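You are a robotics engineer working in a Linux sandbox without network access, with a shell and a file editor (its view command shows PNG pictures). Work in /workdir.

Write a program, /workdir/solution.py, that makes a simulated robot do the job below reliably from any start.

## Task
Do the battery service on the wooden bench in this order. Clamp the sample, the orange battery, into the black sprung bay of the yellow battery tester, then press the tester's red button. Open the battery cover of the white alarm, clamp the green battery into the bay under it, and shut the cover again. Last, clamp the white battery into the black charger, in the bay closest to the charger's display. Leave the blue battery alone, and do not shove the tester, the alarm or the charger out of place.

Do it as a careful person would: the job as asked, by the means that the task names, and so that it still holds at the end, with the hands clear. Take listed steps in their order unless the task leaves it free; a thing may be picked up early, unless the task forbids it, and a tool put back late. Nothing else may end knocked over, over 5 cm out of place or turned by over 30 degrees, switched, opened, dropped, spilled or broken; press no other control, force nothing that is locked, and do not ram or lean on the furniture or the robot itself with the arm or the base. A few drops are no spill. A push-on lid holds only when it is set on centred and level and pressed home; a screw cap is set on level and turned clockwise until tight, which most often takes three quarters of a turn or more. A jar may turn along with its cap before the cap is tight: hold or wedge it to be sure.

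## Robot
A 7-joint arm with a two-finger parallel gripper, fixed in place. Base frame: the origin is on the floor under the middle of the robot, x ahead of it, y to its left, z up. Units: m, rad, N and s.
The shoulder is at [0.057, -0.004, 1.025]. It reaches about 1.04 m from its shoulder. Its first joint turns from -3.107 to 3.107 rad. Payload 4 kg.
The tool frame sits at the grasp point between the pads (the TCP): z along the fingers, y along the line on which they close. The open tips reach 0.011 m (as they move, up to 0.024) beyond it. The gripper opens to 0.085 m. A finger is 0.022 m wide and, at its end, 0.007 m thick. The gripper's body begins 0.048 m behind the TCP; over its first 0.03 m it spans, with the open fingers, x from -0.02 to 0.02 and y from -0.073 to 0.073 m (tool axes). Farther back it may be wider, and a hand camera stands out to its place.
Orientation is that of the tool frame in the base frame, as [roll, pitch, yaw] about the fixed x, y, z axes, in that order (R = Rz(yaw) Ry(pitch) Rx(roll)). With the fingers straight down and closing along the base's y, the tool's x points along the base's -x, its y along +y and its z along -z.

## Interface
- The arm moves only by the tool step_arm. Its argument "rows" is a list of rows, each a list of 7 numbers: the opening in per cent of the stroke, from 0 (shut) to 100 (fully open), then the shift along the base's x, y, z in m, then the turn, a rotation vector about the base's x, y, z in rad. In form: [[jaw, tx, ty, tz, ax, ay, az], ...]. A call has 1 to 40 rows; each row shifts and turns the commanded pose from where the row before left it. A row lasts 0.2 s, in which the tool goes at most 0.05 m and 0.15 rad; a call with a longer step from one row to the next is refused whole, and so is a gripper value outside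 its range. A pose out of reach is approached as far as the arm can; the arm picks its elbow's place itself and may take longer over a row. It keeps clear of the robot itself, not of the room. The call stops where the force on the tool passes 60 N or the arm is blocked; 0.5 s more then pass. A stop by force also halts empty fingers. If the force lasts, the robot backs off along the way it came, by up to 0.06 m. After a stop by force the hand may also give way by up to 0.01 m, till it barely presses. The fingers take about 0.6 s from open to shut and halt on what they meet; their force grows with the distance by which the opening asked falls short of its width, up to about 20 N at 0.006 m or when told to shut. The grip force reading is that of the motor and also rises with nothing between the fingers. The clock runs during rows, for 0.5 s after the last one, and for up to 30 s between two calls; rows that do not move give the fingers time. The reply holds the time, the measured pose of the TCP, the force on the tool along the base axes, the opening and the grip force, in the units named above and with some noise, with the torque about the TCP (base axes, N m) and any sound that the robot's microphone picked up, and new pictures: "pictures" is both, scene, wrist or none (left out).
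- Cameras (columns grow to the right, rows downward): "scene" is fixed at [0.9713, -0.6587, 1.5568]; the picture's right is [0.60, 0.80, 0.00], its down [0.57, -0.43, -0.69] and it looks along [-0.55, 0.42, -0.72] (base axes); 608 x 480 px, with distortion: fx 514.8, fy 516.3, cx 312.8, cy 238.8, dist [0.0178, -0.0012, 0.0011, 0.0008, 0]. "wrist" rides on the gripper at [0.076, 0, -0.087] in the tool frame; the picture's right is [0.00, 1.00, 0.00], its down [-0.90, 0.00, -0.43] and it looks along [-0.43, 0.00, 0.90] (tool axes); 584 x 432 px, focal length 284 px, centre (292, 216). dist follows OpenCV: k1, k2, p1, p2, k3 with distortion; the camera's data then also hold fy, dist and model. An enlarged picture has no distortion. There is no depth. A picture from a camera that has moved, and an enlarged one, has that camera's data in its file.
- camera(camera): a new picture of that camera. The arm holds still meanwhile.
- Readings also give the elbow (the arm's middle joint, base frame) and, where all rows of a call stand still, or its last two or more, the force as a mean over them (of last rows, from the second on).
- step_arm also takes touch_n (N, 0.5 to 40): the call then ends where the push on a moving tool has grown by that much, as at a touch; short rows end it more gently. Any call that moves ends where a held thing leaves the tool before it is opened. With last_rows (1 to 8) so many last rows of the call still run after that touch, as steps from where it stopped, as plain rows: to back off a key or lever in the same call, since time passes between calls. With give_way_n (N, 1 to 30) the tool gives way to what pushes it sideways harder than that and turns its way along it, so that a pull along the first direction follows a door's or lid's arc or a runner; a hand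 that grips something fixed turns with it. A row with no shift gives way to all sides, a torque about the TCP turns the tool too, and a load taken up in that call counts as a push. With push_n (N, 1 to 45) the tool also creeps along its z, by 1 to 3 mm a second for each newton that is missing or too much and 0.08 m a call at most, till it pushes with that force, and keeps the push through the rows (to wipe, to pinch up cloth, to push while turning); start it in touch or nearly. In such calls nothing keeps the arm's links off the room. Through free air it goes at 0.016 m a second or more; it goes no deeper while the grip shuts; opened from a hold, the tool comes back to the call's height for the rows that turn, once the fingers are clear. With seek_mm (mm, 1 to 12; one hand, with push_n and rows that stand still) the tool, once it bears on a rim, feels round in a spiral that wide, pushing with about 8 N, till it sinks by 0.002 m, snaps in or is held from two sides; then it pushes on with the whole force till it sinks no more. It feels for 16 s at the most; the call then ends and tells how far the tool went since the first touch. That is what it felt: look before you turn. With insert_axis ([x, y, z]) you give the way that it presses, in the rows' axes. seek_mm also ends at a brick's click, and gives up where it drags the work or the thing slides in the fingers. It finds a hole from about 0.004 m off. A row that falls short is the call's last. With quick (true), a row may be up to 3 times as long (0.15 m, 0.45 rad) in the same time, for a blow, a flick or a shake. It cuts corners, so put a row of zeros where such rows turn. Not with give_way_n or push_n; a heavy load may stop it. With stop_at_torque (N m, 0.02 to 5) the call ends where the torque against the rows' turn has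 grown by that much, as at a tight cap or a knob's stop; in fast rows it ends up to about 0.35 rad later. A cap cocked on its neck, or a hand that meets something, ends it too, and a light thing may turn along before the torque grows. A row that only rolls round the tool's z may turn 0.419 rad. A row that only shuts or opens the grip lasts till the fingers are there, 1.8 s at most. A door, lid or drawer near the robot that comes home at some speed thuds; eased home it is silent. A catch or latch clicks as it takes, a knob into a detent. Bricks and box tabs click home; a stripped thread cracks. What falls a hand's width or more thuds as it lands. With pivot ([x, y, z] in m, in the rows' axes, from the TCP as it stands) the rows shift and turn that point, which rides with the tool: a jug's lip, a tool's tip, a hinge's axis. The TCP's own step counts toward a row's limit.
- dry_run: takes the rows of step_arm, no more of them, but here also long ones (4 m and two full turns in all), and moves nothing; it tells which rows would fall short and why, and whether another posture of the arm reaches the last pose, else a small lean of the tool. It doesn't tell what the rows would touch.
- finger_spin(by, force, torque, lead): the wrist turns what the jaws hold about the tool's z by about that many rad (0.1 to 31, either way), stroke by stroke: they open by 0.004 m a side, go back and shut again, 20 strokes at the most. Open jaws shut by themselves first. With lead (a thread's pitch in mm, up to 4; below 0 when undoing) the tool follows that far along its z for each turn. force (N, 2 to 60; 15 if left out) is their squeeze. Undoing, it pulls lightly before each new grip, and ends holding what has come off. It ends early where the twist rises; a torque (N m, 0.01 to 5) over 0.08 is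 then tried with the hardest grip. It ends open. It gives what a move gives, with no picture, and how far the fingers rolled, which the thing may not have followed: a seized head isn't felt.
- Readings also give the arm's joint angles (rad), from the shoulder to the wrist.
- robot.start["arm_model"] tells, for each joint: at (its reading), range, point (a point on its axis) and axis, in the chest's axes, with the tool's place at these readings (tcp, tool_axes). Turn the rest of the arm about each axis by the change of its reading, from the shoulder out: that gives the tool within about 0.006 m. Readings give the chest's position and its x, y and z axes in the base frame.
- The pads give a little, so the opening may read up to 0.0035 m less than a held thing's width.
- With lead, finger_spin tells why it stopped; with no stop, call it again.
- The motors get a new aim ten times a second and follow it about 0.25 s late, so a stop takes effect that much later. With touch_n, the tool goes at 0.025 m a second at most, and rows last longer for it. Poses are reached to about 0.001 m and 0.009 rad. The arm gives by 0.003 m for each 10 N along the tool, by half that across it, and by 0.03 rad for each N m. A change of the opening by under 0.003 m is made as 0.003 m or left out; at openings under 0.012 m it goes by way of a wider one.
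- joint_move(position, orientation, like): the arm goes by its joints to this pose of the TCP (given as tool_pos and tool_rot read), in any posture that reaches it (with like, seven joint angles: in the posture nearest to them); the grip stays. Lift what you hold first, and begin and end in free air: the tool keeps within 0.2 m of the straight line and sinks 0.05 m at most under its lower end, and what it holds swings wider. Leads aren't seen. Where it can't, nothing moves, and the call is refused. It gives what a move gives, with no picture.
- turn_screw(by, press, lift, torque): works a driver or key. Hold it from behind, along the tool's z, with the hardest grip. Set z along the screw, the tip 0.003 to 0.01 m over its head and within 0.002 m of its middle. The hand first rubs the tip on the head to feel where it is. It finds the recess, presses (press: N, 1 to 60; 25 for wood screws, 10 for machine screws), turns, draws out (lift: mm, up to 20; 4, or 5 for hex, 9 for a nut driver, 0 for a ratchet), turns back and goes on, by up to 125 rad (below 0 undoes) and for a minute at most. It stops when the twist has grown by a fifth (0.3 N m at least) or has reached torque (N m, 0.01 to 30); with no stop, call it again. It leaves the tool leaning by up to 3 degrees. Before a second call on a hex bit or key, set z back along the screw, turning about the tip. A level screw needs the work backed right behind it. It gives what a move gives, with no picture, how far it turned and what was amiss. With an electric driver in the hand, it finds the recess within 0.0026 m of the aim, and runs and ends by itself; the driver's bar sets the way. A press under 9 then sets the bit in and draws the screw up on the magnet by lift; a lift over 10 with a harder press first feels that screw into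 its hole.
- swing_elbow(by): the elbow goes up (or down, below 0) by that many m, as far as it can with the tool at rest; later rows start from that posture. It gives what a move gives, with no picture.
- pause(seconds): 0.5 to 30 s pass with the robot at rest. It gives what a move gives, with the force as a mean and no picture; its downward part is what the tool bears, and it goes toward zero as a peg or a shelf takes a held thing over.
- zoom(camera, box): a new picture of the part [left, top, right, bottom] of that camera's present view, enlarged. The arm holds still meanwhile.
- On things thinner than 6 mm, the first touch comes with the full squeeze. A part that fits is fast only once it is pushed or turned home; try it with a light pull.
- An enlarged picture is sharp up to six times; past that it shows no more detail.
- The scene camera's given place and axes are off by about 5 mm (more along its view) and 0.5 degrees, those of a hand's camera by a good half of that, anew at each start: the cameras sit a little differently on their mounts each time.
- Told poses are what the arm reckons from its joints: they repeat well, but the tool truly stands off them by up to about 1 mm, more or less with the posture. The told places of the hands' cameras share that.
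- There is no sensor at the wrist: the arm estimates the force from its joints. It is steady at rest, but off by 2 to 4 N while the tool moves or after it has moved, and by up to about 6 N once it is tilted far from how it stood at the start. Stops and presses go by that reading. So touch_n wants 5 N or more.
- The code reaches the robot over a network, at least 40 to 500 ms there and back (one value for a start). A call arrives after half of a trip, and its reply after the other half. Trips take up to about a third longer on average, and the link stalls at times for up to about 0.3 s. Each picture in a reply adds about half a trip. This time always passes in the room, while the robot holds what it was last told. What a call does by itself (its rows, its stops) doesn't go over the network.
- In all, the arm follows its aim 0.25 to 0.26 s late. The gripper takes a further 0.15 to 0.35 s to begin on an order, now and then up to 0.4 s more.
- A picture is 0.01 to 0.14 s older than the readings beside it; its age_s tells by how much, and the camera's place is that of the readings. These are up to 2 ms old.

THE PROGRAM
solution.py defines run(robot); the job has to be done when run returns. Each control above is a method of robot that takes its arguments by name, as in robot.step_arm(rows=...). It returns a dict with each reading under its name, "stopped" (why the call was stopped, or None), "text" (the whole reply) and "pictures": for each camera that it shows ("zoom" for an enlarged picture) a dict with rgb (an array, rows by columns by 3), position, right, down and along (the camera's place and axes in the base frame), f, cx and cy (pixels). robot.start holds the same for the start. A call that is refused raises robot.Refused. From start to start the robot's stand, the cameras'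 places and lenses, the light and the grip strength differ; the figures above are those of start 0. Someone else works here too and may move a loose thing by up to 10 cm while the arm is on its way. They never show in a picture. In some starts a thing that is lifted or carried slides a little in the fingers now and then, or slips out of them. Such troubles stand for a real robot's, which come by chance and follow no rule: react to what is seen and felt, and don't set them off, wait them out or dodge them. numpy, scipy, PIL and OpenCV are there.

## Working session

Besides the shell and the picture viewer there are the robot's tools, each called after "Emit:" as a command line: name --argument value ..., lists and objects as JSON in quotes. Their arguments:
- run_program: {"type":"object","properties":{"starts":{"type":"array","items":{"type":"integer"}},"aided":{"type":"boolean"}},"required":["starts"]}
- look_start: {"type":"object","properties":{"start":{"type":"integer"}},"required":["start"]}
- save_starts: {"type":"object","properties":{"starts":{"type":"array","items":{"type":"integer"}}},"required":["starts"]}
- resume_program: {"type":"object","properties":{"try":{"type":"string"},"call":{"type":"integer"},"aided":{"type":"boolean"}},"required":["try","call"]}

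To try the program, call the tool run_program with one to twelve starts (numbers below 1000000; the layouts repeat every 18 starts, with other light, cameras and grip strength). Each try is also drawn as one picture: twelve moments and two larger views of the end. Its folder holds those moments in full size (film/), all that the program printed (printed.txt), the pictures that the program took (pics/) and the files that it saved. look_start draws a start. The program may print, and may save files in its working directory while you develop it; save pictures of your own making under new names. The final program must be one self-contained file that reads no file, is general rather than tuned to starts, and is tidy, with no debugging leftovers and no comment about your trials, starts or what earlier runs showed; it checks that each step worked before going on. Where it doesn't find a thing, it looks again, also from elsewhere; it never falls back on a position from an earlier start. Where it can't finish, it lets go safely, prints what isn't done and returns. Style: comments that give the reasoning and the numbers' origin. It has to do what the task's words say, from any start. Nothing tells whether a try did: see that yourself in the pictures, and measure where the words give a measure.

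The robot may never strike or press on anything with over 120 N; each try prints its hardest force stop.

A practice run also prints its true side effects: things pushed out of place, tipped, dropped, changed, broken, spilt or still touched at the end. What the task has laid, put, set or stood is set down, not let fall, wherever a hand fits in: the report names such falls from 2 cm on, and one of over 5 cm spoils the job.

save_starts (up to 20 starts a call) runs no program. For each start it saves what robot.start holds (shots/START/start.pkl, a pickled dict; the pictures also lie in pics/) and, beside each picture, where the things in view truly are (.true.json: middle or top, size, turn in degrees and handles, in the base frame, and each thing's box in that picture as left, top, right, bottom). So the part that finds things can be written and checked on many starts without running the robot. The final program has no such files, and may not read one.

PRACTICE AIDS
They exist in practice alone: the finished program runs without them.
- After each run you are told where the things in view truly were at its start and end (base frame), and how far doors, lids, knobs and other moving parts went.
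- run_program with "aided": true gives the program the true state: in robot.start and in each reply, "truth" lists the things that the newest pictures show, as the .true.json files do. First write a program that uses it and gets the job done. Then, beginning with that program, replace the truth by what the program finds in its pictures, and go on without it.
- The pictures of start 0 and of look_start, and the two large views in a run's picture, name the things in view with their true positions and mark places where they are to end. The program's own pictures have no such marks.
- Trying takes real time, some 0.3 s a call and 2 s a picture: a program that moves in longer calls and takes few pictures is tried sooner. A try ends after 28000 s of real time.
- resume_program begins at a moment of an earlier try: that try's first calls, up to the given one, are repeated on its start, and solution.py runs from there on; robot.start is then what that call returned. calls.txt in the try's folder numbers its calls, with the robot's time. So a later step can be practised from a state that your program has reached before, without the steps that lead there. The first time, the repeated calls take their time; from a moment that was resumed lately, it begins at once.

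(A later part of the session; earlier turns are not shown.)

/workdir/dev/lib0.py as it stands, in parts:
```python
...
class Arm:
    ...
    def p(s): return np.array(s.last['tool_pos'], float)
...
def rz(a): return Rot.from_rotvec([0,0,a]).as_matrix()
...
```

```bash
cd /workdir; cat solution.py; ls runs/008_start0 runs/008_start0/pics | head -40
```

```text
import numpy as np, cv2, json, pickle
from scipy.spatial.transform import Rotation as Rot

def tool_R(yaw, pitch=0.0, roll=0.0):
    """tool x along heading yaw, z down; pitch about tool y, roll about tool x"""
    c, s = np.cos(yaw), np.sin(yaw)
    R = np.array([[c, s, 0], [s, -c, 0], [0, 0, -1.0]])
    return R @ Rot.from_rotvec([0, pitch, 0]).as_matrix() @ Rot.from_rotvec([roll, 0, 0]).as_matrix()

class Arm:
    def __init__(s, robot):
        s.r = robot; s.last = robot.start; s.jaw = min(100, s.last['gripper_width']/0.085*100)
    @property
    def p(s): return np.array(s.last['tool_pos'], float)
    @property
    def R(s): return Rot.from_euler('xyz', s.last['tool_rot']).as_matrix()
    def step(s, rows, **k):
        s.last = s.r.step_arm(rows=[[float(v) for v in r] for r in rows], **k)
        return s.last
    def rows_to(s, p, R, dl=0.04, da=0.13):
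        d = np.array(p) - s.p
        rv = Rot.from_matrix(R @ s.R.T).as_rotvec()
        n = int(max(1, np.ceil(np.linalg.norm(d)/dl), np.ceil(np.linalg.norm(rv)/da)))
        return [[s.jaw, *(d/n), *(rv/n)]]*n
    def go(s, p, R=None, jaw=None, dl=0.04, da=0.13, **k):
        if jaw is not None: s.jaw = jaw
        R = s.R if R is None else R
        rows = s.rows_to(p, R, dl, da)
        while rows:
            s.step(rows[:40], **k); rows = rows[40:]
            if s.last['stopped']: break
        return s.last
    def show(s, tag=''):
        l = s.last
        print(tag, 't', l['clock'], 'p', l['tool_pos'], 'r', l['tool_rot'], 'F', l['force'], 'T', l['torque'], 'w', l['gripper_width'], 'ff', l['finger_force'], 'q', l['joint angles'], 'stop', l['stopped'])

class Kin:
    def __init__(s, start):
        m = start['arm_model']
        s.q0 = np.array(m['at']); s.rng = np.array(m['range'])
        s.pt = np.array(m['point']); s.ax = np.array(m['axis']); s.ax /= np.linalg.norm(s.ax, axis=1)[:, None]
        s.tcp = np.array(m['tcp']); s.R0 = np.array(m['tool_axes']).T
        s.c = np.array(start['chest position'])
    def fk(s, q):
        R = np.eye(3); t = np.zeros(3); pts = []
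        for i in range(7):
            pts.append(R @ s.pt[i] + t + s.c)
            Ri = Rot.from_rotvec(s.ax[i]*(q[i]-s.q0[i])).as_matrix()
            t = t + R @ (s.pt[i] - Ri @ s.pt[i]); R = R @ Ri
        return R @ s.tcp + t + s.c, R @ s.R0, pts
    def natural(s, p, R):
        from scipy.optimize import least_squares
        az = np.arctan2(p[1], p[0]-0.06)
        yaw = np.arctan2(R[1,0], R[0,0])
        q7 = (yaw-az+np.pi) % (2*np.pi) - np.pi
        q = np.array([az, 0.6, 0, 1.3, 0, 1.2, np.clip(q7,-3,3)])
        def f(q):
            pp, RR, _ = s.fk(q)
            return np.r_[(pp-p)*10, Rot.from_matrix(RR @ R.T).as_rotvec(), 0.02*q[2]]
        r = least_squares(f, q, bounds=(s.rng[:,0]+0.02, s.rng[:,1]-0.02))
        return r.x, np.linalg.norm(r.fun[:6])

def jmove(a, kin, p, R):
    q, e = kin.natural(np.array(p), R)
    print('jmove', np.round(p,3), np.round(q,2), round(e,4))
    a.last = a.r.joint_move(position=[float(v) for v in p], orientation=[float(v) for v in Rot.from_matrix(R).as_euler('xyz')], like=[float(v) for v in q])
    a.show('jm')

def settle(a, p, R, n=3, tol=0.0003, verbose=True):
    a.go(p, R)
    for i in range(n):
        e = np.array(p)-a.p; rv = Rot.from_matrix(R @ a.R.T).as_rotvec()
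        if verbose: print('   err', np.round(e*1000,2), np.round(rv*1000,1))
        if np.linalg.norm(e) < tol and np.linalg.norm(rv) < 0.004: break
        a.step([[a.jaw,*e,*rv]])
def zoom(a, pt, z):
    R = a.R; cam = a.p + R @ np.array([0.076,0,-0.087])
    d = np.array(pt)-cam
    al = R @ np.array([-0.43,0,0.903]); dn = R @ np.array([-0.903,0,-0.43]); rt = R[:,1]
    u = 292+284.2*(d@rt)/(d@al); v = 216+284.2*(d@dn)/(d@al)
    u = np.clip(u, 292/z, 584-292/z); v = np.clip(v, 216/z, 432-216/z)
    return a.r.zoom(camera='wrist', box=[float(x) for x in (u-292/z, v-216/z, u+292/z, v+216/z)])['pictures']['zoom']
def szoom(a, pt, z=6):
    c = a.r.start['pictures']['scene'] if 'scene' in a.r.start.get('pictures',{}) else a.r.camera(camera='scene')['pictures']['scene']
    d = np.array(pt)-c['position']
    u = c['cx']+c['f']*(d@c['right'])/(d@c['along']); v = c['cy']+c['f']*(d@c['down'])/(d@c['along'])
    u = np.clip(u, 304/z, 608-304/z); v = np.clip(v, 240/z, 480-240/z)
    return a.r.zoom(camera='scene', box=[float(x) for x in (u-304/z, v-240/z, u+304/z, v+240/z)])['pictures']['zoom']
def snd(a):
    t=[l for l in a.last['text'].split('\n') if l.split(':')[0] not in ('clock','tool_pos','tool_rot','force','torque','gripper_width','finger_force','joint angles','elbow','chest position','chest axes') and not l.startswith('joints allow')]
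    if t: print('     TEXT', t)
def brief(a, tag=''):
    l=a.last; print(tag, l['clock'], 'p', l['tool_pos'], 'F', l['force'], 'T', l['torque'], 'w', l['gripper_width'], l['finger_force'], l['stopped'] or ''); snd(a)

def rx(a): return Rot.from_rotvec([a,0,0]).as_matrix()
def ry(a): return Rot.from_rotvec([0,a,0]).as_matrix()
def rz(a): return Rot.from_rotvec([0,0,a]).as_matrix()
DOWN = np.diag([1.,-1,-1]); TIP=0.0245; D=np.radians
class Arm2(Arm):
    def __init__(s, robot):
        super().__init__(robot); s.cp=s.p; s.cR=s.R
    def sync(s): s.cp=s.p; s.cR=s.R
    def path(s, poses, jaw=None, dl=0.03, da=0.12, **k):
        if jaw is not None: s.jaw=jaw
        rows=[]
        for p,R in poses:
            R = s.cR if R is None else R
            d=np.array(p)-s.cp; rv=Rot.from_matrix(R@s.cR.T).as_rotvec()
            n=int(max(1,np.ceil(np.linalg.norm(d)/dl),np.ceil(np.linalg.norm(rv)/da)))
            rows+=[[s.jaw,*(d/n),*(rv/n)]]*n; s.cp=np.array(p,float); s.cR=R
        while rows:
            s.step(rows[:40],**k); rows=rows[40:]
            if s.last['stopped'] or 'out of reach' in s.last['text']: 
                print('STOP', s.last['text']); s.sync(); break
    def to(s,p,R=None,**k): s.path([(p,R)],**k)
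    def tip(s,t,R,**k): s.to(np.array(t)-TIP*R[:,2],R,**k)
    def lean(s, t, Rf, axis_sign):
        for th in np.arange(0,40,1.0):
            R=Rf(D(th)); w=np.array(t)-0.334*R[:,2]
            if np.linalg.norm(w-[0.06,0,1.025])<0.722: return D(th)

def run(robot):
    a = Arm2(robot); kin = Kin(robot.start)
    log=[]; known={}
    T={t['name']:t for t in robot.start['truth']}
    off=np.array(T['battery tester bay']['top'])-[0.553,-0.072,0.866]
    nominal={'orange':[0.519,-0.273,0.857],'green':[0.364,-0.329,0.857],'white':[0.442,-0.195,0.857],'blue':[0.35,-0.244,0.857]}
    st={k:dict(c=np.array(v)+off,yaw=135.0 if k!='green' else -45.0,tilt=90) for k,v in nominal.items()}
    dev={'tester':dict(c=np.array([0.553,-0.072,0.866])+off,yaw=45),'alarm':dict(c=np.array([0.457,-0.521,0.862])+off,yaw=-135),'charger':dict(c=np.array([0.749,-0.446,0.87])+off,yaw=-135)}
    names={'battery tester bay':'tester','alarm battery bay':'alarm','charger front bay':'charger'}
    held=[None]
    def upd(r):
        bs=[t for t in r.get('truth',[]) if t['name']=='rechargeable battery']; free=set(st); rest=[]
        for t in bs:
            k=[k for k in free if np.linalg.norm(st[k]['c']-t['centre'])<0.003]
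            if k: free.discard(k[0]); st[k[0]].update(yaw=t['yaw'],tilt=t['tilt'])
            else: rest.append(t)
        for t in rest:
            k=held[0] if held[0] in free else min(free,key=lambda k:np.linalg.norm(st[k]['c']-t['centre']))
            if k!=held[0]: print('MOVED',k,st[k],t, 'tcp',a.p)
            st[k].update(c=np.array(t['centre']),yaw=t['yaw'],tilt=t['tilt']); free.discard(k)
        for t in r.get('truth',[]):
            if t['name'] in names:
                d=dev[names[t['name']]]
                if np.linalg.norm(d['c']-t['top'])>0.003: print('MOVED',t,d,'tcp',a.p)
                d.update(c=np.array(t['top']),yaw=t['yaw'])
    def snap(tag,pt=None,z=1):
        if pt is None: r=robot.camera(camera='wrist'); pic=r['pictures']['wrist']
        else:
            R = a.R; d = np.array(pt)-(a.p + R @ np.array([0.076,0,-0.087]))
            al = R @ np.array([-0.43,0,0.903]); dn = R @ np.array([-0.903,0,-0.43]); rt = R[:,1]
            u = 292+284.2*(d@rt)/(d@al); v = 216+284.2*(d@dn)/(d@al)
            u = np.clip(u, 292/z, 584-292/z); v = np.clip(v, 216/z, 432-216/z)
            r=robot.zoom(camera='wrist', box=[float(x) for x in (u-292/z, v-216/z, u+292/z, v+216/z)]); pic=r['pictures']['zoom']
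        upd(r)
        log.append(dict(tag=tag,pic=pic,p=a.p,R=a.R,w=a.last['gripper_width'],st=pickle.loads(pickle.dumps(st)),dev=pickle.loads(pickle.dumps(dev))))
    def aim(target,dist,yaw,pitch,**k):
        R=tool_R(yaw,pitch); cam=np.array(target)-dist*(R@[-0.43,0,0.903])
        a.to(cam-R@[0.076,0,-0.087],R,**k)
    az=lambda p: np.arctan2(p[1],p[0]-0.06)
    W=lambda k,x,y,z: dev[k]['c']+rz(D(dev[k]['yaw']))@[x,y,z]
    g=np.array([0.45,-0.28,0.85])+off
    R=tool_R(az(g),D(25.5)); jmove(a,kin,g+[0,0,0.42]-R@[0.076,0,-0.087],R); a.sync()
    snap('over')
    for k in dev: snap('over_'+k,W(k,0,-0.015,0),5)
    for k in ('orange','green','white'): snap('over_'+k,st[k]['c'],6)
    c=W('tester',0,-0.02,0)
    aim(c,0.19,az(c),D(25.5)); snap('tester0',c,2.5)
    for i,y in enumerate((-100,0,100)):
        aim(c,0.19,az(c)+D(y),0); snap(f'tester{i+1}',c,2.5)
    aim(c,0.19,az(c),D(45)); snap('tester4',c,2.5)
    c=W('alarm',0,-0.02,0.02)
    aim(c,0.2,D(-45),D(25.5)); snap('alarm0',c,1.8)
    aim(c,0.2,D(-45),D(50)); snap('alarm1',c,1.8)
    aim(c,0.2,D(45),D(0)); snap('alarm2',c,1.8)
    a.to([*(np.array([0.5,-0.3])+off[:2]),1.0],tool_R(D(-45),D(25.5)))
    c=W('charger',0,-0.01,0.0)
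    aim(c,0.19,D(-45),D(30)); snap('charger0',c,2.2)
    aim(c,0.19,D(-45),D(50)); snap('charger1',c,2.2)
    a.to([*(np.array([0.5,-0.3])+off[:2]),1.0],tool_R(D(-45)))
    for k,d,roll in (('orange','tester',0),('green','alarm',5),('white','charger',22)):
        for attempt in range(3):
            b=st[k]['c'].copy(); yaw=D(st[k]['yaw']+90); yaw=(yaw-az(b)+np.pi)%(2*np.pi)-np.pi+az(b)
            a.to([*a.cp[:2],0.97]); a.to([*b[:2],0.97],tool_R(az(b)),jaw=36); snap(k+'_wide')
            aim(b,0.19,az(b),0); snap(k+'_near',b,4)
            a.tip(b+[0,0,0.025],tool_R(yaw)); snap(k+'_pre',b,3)
            if np.linalg.norm(st[k]['c']-b)<0.003: break
        R=tool_R(yaw); a.to(a.cp+0.5*(a.cp-a.p)*0); a.sync()
        a.tip(b-[0,0,0.004],R); a.to(a.cp,jaw=0); held[0]=k; snap(k+'_grip',b,3); home=a.cp.copy()
        def rel(tag):
            print(k,tag,'in hand',np.round((a.R.T@(st[k]['c']-a.p))*1000,1),st[k]['yaw'],st[k]['tilt'],'w',a.last['gripper_width'],a.last['finger_force'],a.last['clock']); snd(a)
        rel('grip')
        a.to(a.cp+[0,0,0.045]); snap(k+'_lift',a.p+0.0205*a.R[:,2],3); rel('lift')
        a.to(a.cp,tool_R(az(b)))
        Rd=rz(D(dev[d]['yaw']))@rx(D(roll))@ry(D(10))@DOWN
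        a.to(W(d,0,0,0.055 if d=='alarm' else 0.035)-0.0205*Rd[:,2],Rd); snap(k+'_hover',a.p+0.0205*a.R[:,2],3); rel('hover'); snap(k+'_hoverwide',W(d,0,-0.015,0.01),1.7)
        a.to(home+[0,0,0.05],tool_R(az(b))); a.to(home+[0,0,0.02],R); snap(k+'_back',a.p+0.0205*a.R[:,2],3); rel('back')
        a.to(home+[0,0,0.001]); a.to(a.cp,jaw=36); a.to(a.cp+[0,0,0.08]); snap(k+'_after'); held[0]=None; a.to(a.cp,tool_R(az(b)))
    pickle.dump(log,open('log.pkl','wb'))
runs/008_start0:
calls.txt
film
film.png
log.pkl
pics
printed.txt
solution.py

runs/008_start0/pics:
000_scene.json
000_scene.png
000_wrist.json
000_wrist.png
003_wrist.json
003_wrist.png
004_zoom.json
004_zoom.png
005_zoom.json
005_zoom.png
006_zoom.json
006_zoom.png
007_zoom.json
007_zoom.png
008_zoom.json
008_zoom.png
009_zoom.json
009_zoom.png
011_zoom.json
011_zoom.png
014_zoom.json
014_zoom.png
016_zoom.json
016_zoom.png
019_zoom.json
019_zoom.png
021_zoom.json
021_zoom.png
024_zoom.json
024_zoom.png
```

```bash
cd /workdir; cat dev/mont.py; cat > dev/data.py <<'E'
import pickle, numpy as np, cv2, glob
def load(s):
    return pickle.load(open(f'/workdir/runs/008_start{s}/log.pkl','rb'))
STARTS=[0,2,3,5,6,8,9,11,14,16]
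def bytag(L): return {e['tag']:e for e in L}
def save(name,rgb): cv2.imwrite(name,np.ascontiguousarray(rgb[...,::-1]))
def mont(name,imgs,cols,scale=1.0,labels=None):
    h=max(i.shape[0] for i in imgs); w=max(i.shape[1] for i in imgs)
    rows=(len(imgs)+cols-1)//cols
    M=np.zeros((rows*h,cols*w,3),np.uint8)
    for k,i in enumerate(imgs):
        i=np.ascontiguousarray(i if i.ndim==3 else np.dstack([i]*3)).astype(np.uint8).copy()
        if labels: cv2.putText(i,str(labels[k]),(4,18),0,0.6,(255,0,255),2)
        M[k//cols*h:k//cols*h+i.shape[0],k%cols*w:k%cols*w+i.shape[1]]=i
    if scale!=1: M=cv2.resize(M,None,fx=scale,fy=scale,interpolation=cv2.INTER_AREA)
    save(name,M)
E
cd dev; python -c "
from data import *
L=load(0); print([e['tag'] for e in L]); print({k:(v if k!='rgb' else v.shape) for k,v in L[1]['pic'].items()})
mont('/tmp/a.png',[bytag(load(s))['over']['pic']['rgb'] for s in (0,2,9,11,14,16)],3,labels=(0,2,9,11,14,16))
"
```

```text
import sys
from PIL import Image, ImageDraw
out=sys.argv[1]; cols=int(sys.argv[2]); fs=sys.argv[3:]
ims=[Image.open(f).convert('RGB') for f in fs]
w=max(i.size[0] for i in ims); h=max(i.size[1] for i in ims)
M=Image.new('RGB',(w*cols,h*((len(ims)+cols-1)//cols)))
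for i,im in enumerate(ims):
    M.paste(im,(w*(i%cols),h*(i//cols)))
    ImageDraw.Draw(M).text((w*(i%cols)+3,h*(i//cols)+3),'/'.join(fs[i].split('/')[-3:]),fill=(0,255,255))
M.save(out)
['over', 'over_tester', 'over_alarm', 'over_charger', 'over_orange', 'over_green', 'over_white', 'tester0', 'tester1', 'tester2', 'tester3', 'tester4', 'alarm0', 'alarm1', 'alarm2', 'charger0', 'charger1', 'orange_wide', 'orange_near', 'orange_pre', 'orange_grip', 'orange_lift', 'orange_hover', 'orange_hoverwide', 'orange_back', 'orange_after', 'green_wide', 'green_near', 'green_pre', 'green_grip', 'green_lift', 'green_hover', 'green_hoverwide', 'green_back', 'green_after', 'white_wide', 'white_near', 'white_pre', 'white_grip', 'white_lift', 'white_hover', 'white_hoverwide', 'white_back', 'white_after']
{'position': array([ 0.4516, -0.2805,  1.2692]), 'right': array([-5.839e-01, -8.118e-01,  4.000e-04]), 'down': array([-8.118e-01,  5.839e-01,  1.000e-04]), 'along': array([-3.e-04, -4.e-04, -1.e+00]), 'f': 1420.8, 'cx': 1091.0, 'cy': 133.5, 'age_s': 0.029, 'rgb': (432, 584, 3)}
```

View /tmp/a.png

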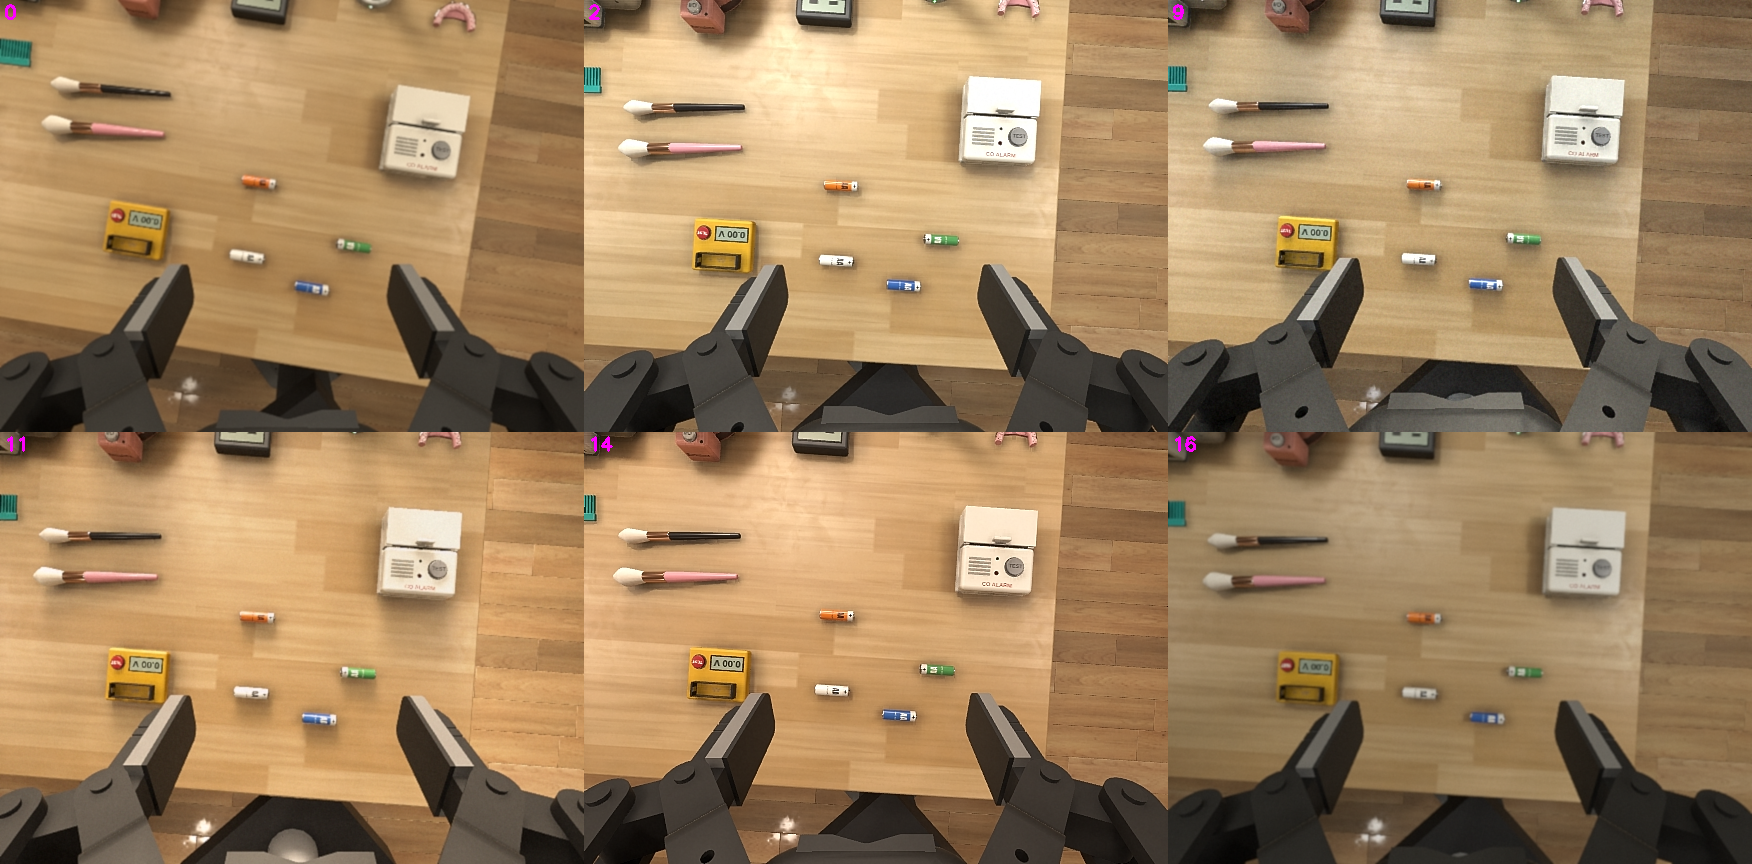

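View /workdir/start0/pics/000_scene.png

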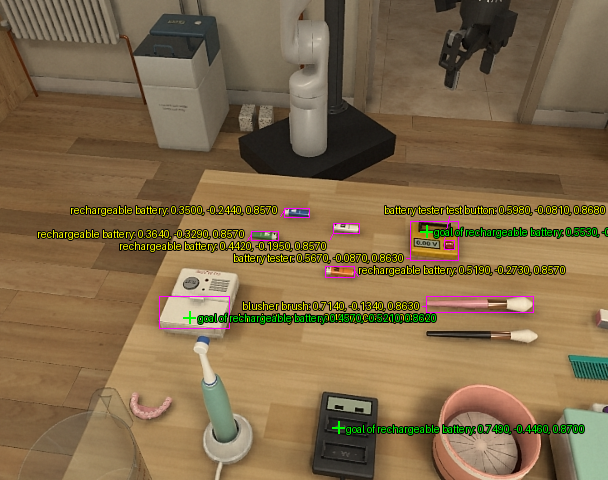

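```bash
cd /workdir/dev; python -c "
from data import *
T=bytag(load(0)); U=bytag(load(16))
tags=['tester0','tester2','alarm0','alarm1','charger0','charger1']
mont('/tmp/a.png',[T[t]['pic']['rgb'] for t in tags]+[U[t]['pic']['rgb'] for t in ('tester0','alarm0','charger0')],3,labels=tags+['16']*3)
tags=['orange_near','orange_pre','orange_grip','orange_lift','orange_hover','orange_hoverwide','white_near','white_hover','white_hoverwide']
mont('/tmp/b.png',[T[t]['pic']['rgb'] for t in tags],3,labels=tags)
"
```

```text
(no output)
```

View /tmp/a.png

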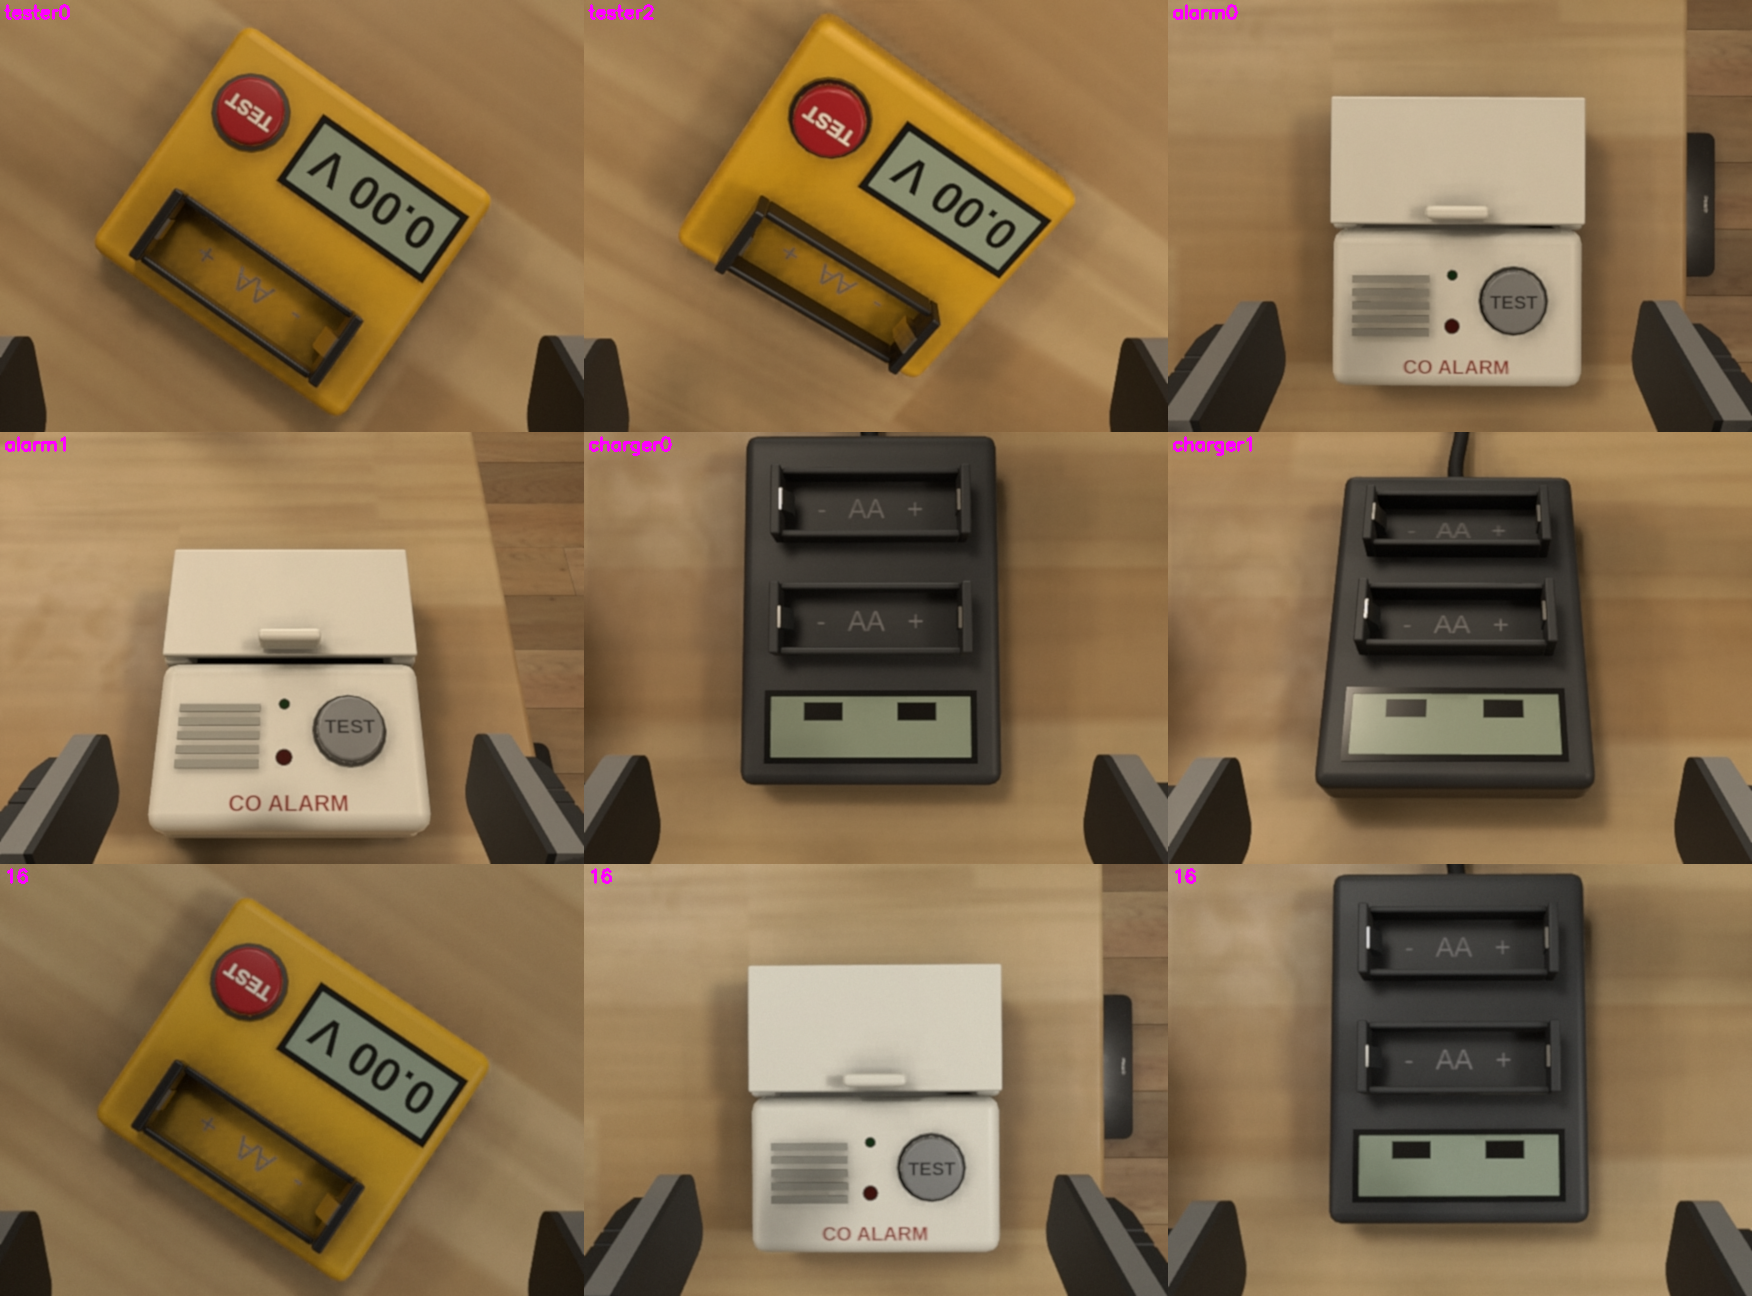

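View /tmp/b.png

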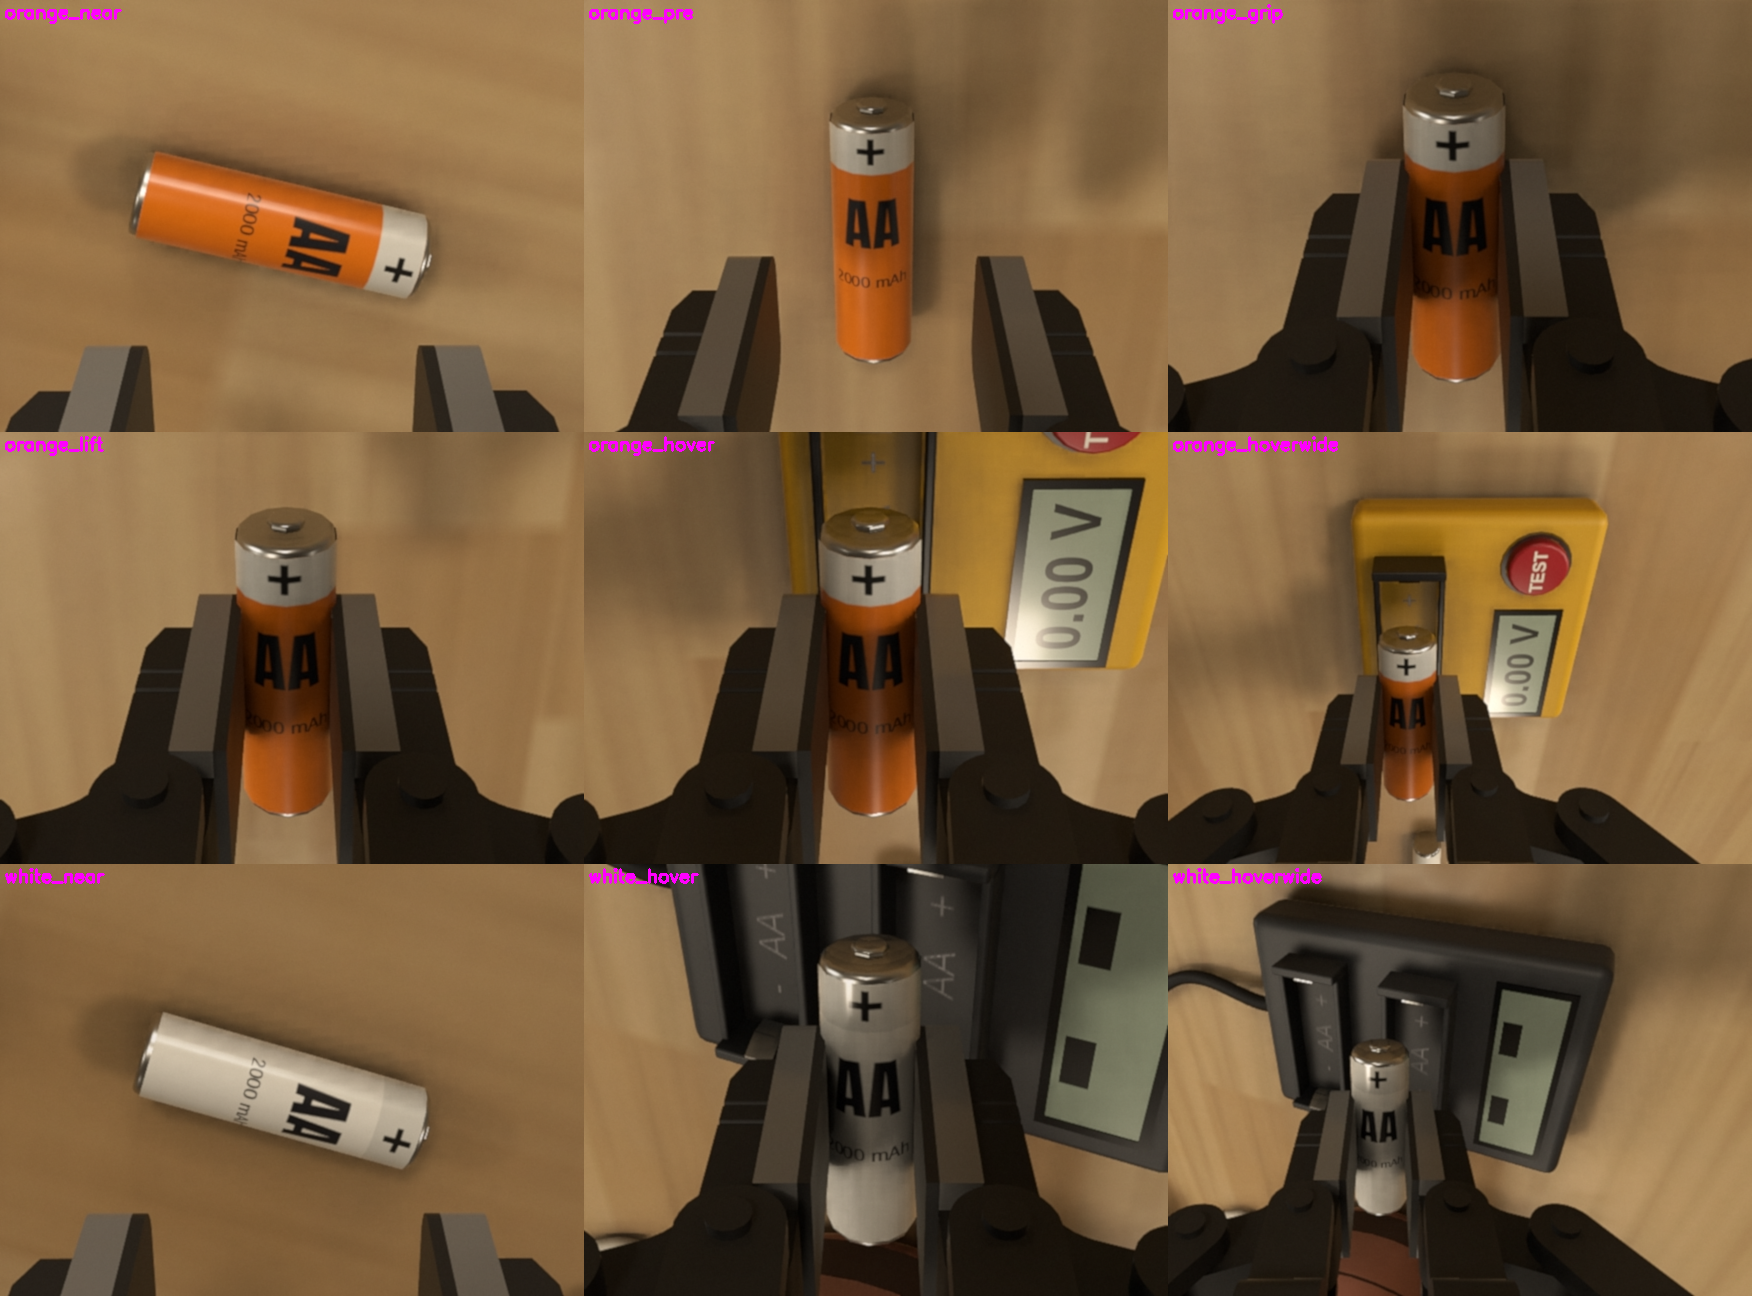

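```bash
cd /workdir/dev; cat > ortho0.py <<'E'
from data import *
from lib0 import rz,D
def proj(pic,P):
    d=P-pic['position']; z=d@pic['along']
    return np.stack([pic['cx']+pic['f']*(d@pic['right'])/z, pic['cy']+pic['f']*(d@pic['down'])/z],-1)
def ortho(pic,c,yaw,z,xr,yr,s=5):
    xs=np.arange(xr[0],xr[1],1/s); ys=np.arange(yr[1],yr[0],-1/s)
    X,Y=np.meshgrid(xs,ys); P=np.stack([X,Y,0*X+z],-1)/1000@rz(yaw).T+c
    uv=proj(pic,P).astype(np.float32)
    im=cv2.remap(pic['rgb'],uv[...,0]-0.5,uv[...,1]-0.5,cv2.INTER_CUBIC)
    return im
def grid(im,xr,yr,s=5):
    im=im.copy()
    for x in range(int(np.ceil(xr[0]/10))*10,int(xr[1]),10):
        u=int(round((x-xr[0])*s)); im[::4,u]=(0,255,255); cv2.putText(im,str(x),(u+1,im.shape[0]-3),0,0.35,(0,255,255),1)
    for y in range(int(np.ceil(yr[0]/10))*10,int(yr[1]),10):
        v=int(round((yr[1]-y)*s)); 
        if v<im.shape[0]: im[v,::4]=(0,255,255); cv2.putText(im,str(y),(1,v-1),0,0.35,(0,255,255),1)
    return im
if __name__=='__main__':
    T=bytag(load(0)); out=[]
    for tag,k,z,xr,yr in (('tester0','tester',0,(-58,58),(-95,35)),('alarm0','alarm',20,(-58,58),(-95,35)),('charger0','charger',0,(-58,58),(-62,68))):
        e=T[tag]; d=e['dev'][k]
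        out.append(grid(ortho(e['pic'],d['c'],D(d['yaw']),z,xr,yr),xr,yr))
    mont('/tmp/a.png',out,3)
E
python ortho0.py; cat ../runs/008_start0/pics/004_zoom.json; python -c "
from data import *
T=bytag(load(0)); e=T['tester0']; print(e['p'],e['R'],{k:v for k,v in e['pic'].items() if k!='rgb'})
for s in STARTS:
    e=bytag(load(s))['tester0']; p=e['pic']; A=np.array([p['right'],p['down'],p['along']])
    print(s,np.round(e['R'].T@(p['position']-e['p'])*1000,2),np.round(e['R'].T@p['along'],4),np.round(e['R'].T@p['right'],4),p['f'],np.round(e['dev']['tester']['c'],3))
"
```

```text
{"position": [0.4516, -0.2805, 1.2692], "right": [-0.5839, -0.8118, 0.0004], "down": [-0.8118, 0.5839, 0.0001], "along": [-0.0003, -0.0004, -1.0], "f": 1420.8, "cx": 1091.0, "cy": 133.5, "age_s": 0.029}[ 0.5368 -0.0804  0.9439] [[ 0.89059845 -0.16886943  0.42227658]
 [-0.15196062 -0.98563738 -0.07366768]
 [ 0.4286518   0.00143891 -0.90346863]] {'position': array([ 0.5692, -0.0853,  1.0542]), 'right': array([-1.691e-01, -9.856e-01,  1.000e-04]), 'down': array([-0.9856,  0.1691,  0.0019]), 'along': array([-1.9e-03,  2.0e-04, -1.0e+00]), 'f': 710.4, 'cx': 290.5, 'cy': 215.2, 'age_s': 0.029}
0 [ 76.88  -0.48 -85.61] [-0.4304 -0.0013  0.9027] [-8.0e-04  1.0e+00  1.1e-03] 710.4 [ 0.553 -0.072  0.866]
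2 [ 77.01   0.84 -85.81] [-0.4311 -0.0014  0.9023] [-9.0e-04  1.0e+00  1.1e-03] 710.4 [ 0.482 -0.072  0.866]
3 [ 76.1   -0.61 -86.53] [-4.300e-01  1.000e-04  9.028e-01] [-1.2e-03  1.0e+00 -7.0e-04] 710.4 [ 0.553 -0.072  0.866]
5 [ 74.77   0.43 -86.43] [-4.293e-01  1.000e-04  9.032e-01] [-1.2000e-03  1.0001e+00 -6.0000e-04] 710.4 [ 0.482 -0.072  0.866]
6 [ 76.22  -1.22 -86.03] [-0.4326  0.      0.9016] [-1.100e-03  9.999e-01 -6.000e-04] 710.4 [ 0.553 -0.072  0.866]
8 [ 76.82   1.03 -85.74] [-0.429  -0.0031  0.9033] [-0.0032  1.      0.0018] 710.4 [ 0.482 -0.072  0.866]
9 [ 75.42   0.33 -86.26] [-4.306e-01 -1.000e-04  9.025e-01] [-9.e-04  1.e+00 -5.e-04] 710.4 [ 0.447 -0.037  0.866]
11 [ 75.95  -1.5  -85.83] [-0.4301 -0.0015  0.9028] [-6.000e-04  9.999e-01  1.400e-03] 710.4 [ 0.447 -0.037  0.866]
14 [ 7.744e+01 -5.000e-02 -8.534e+01] [-0.4305 -0.0011  0.9026] [-6.000e-04  9.999e-01  9.000e-04] 710.4 [ 0.482 -0.072  0.866]
16 [ 76.38   1.21 -86.29] [-0.4292  0.      0.9032] [-6.e-04  1.e+00 -3.e-04] 710.4 [ 0.482 -0.072  0.866]
```

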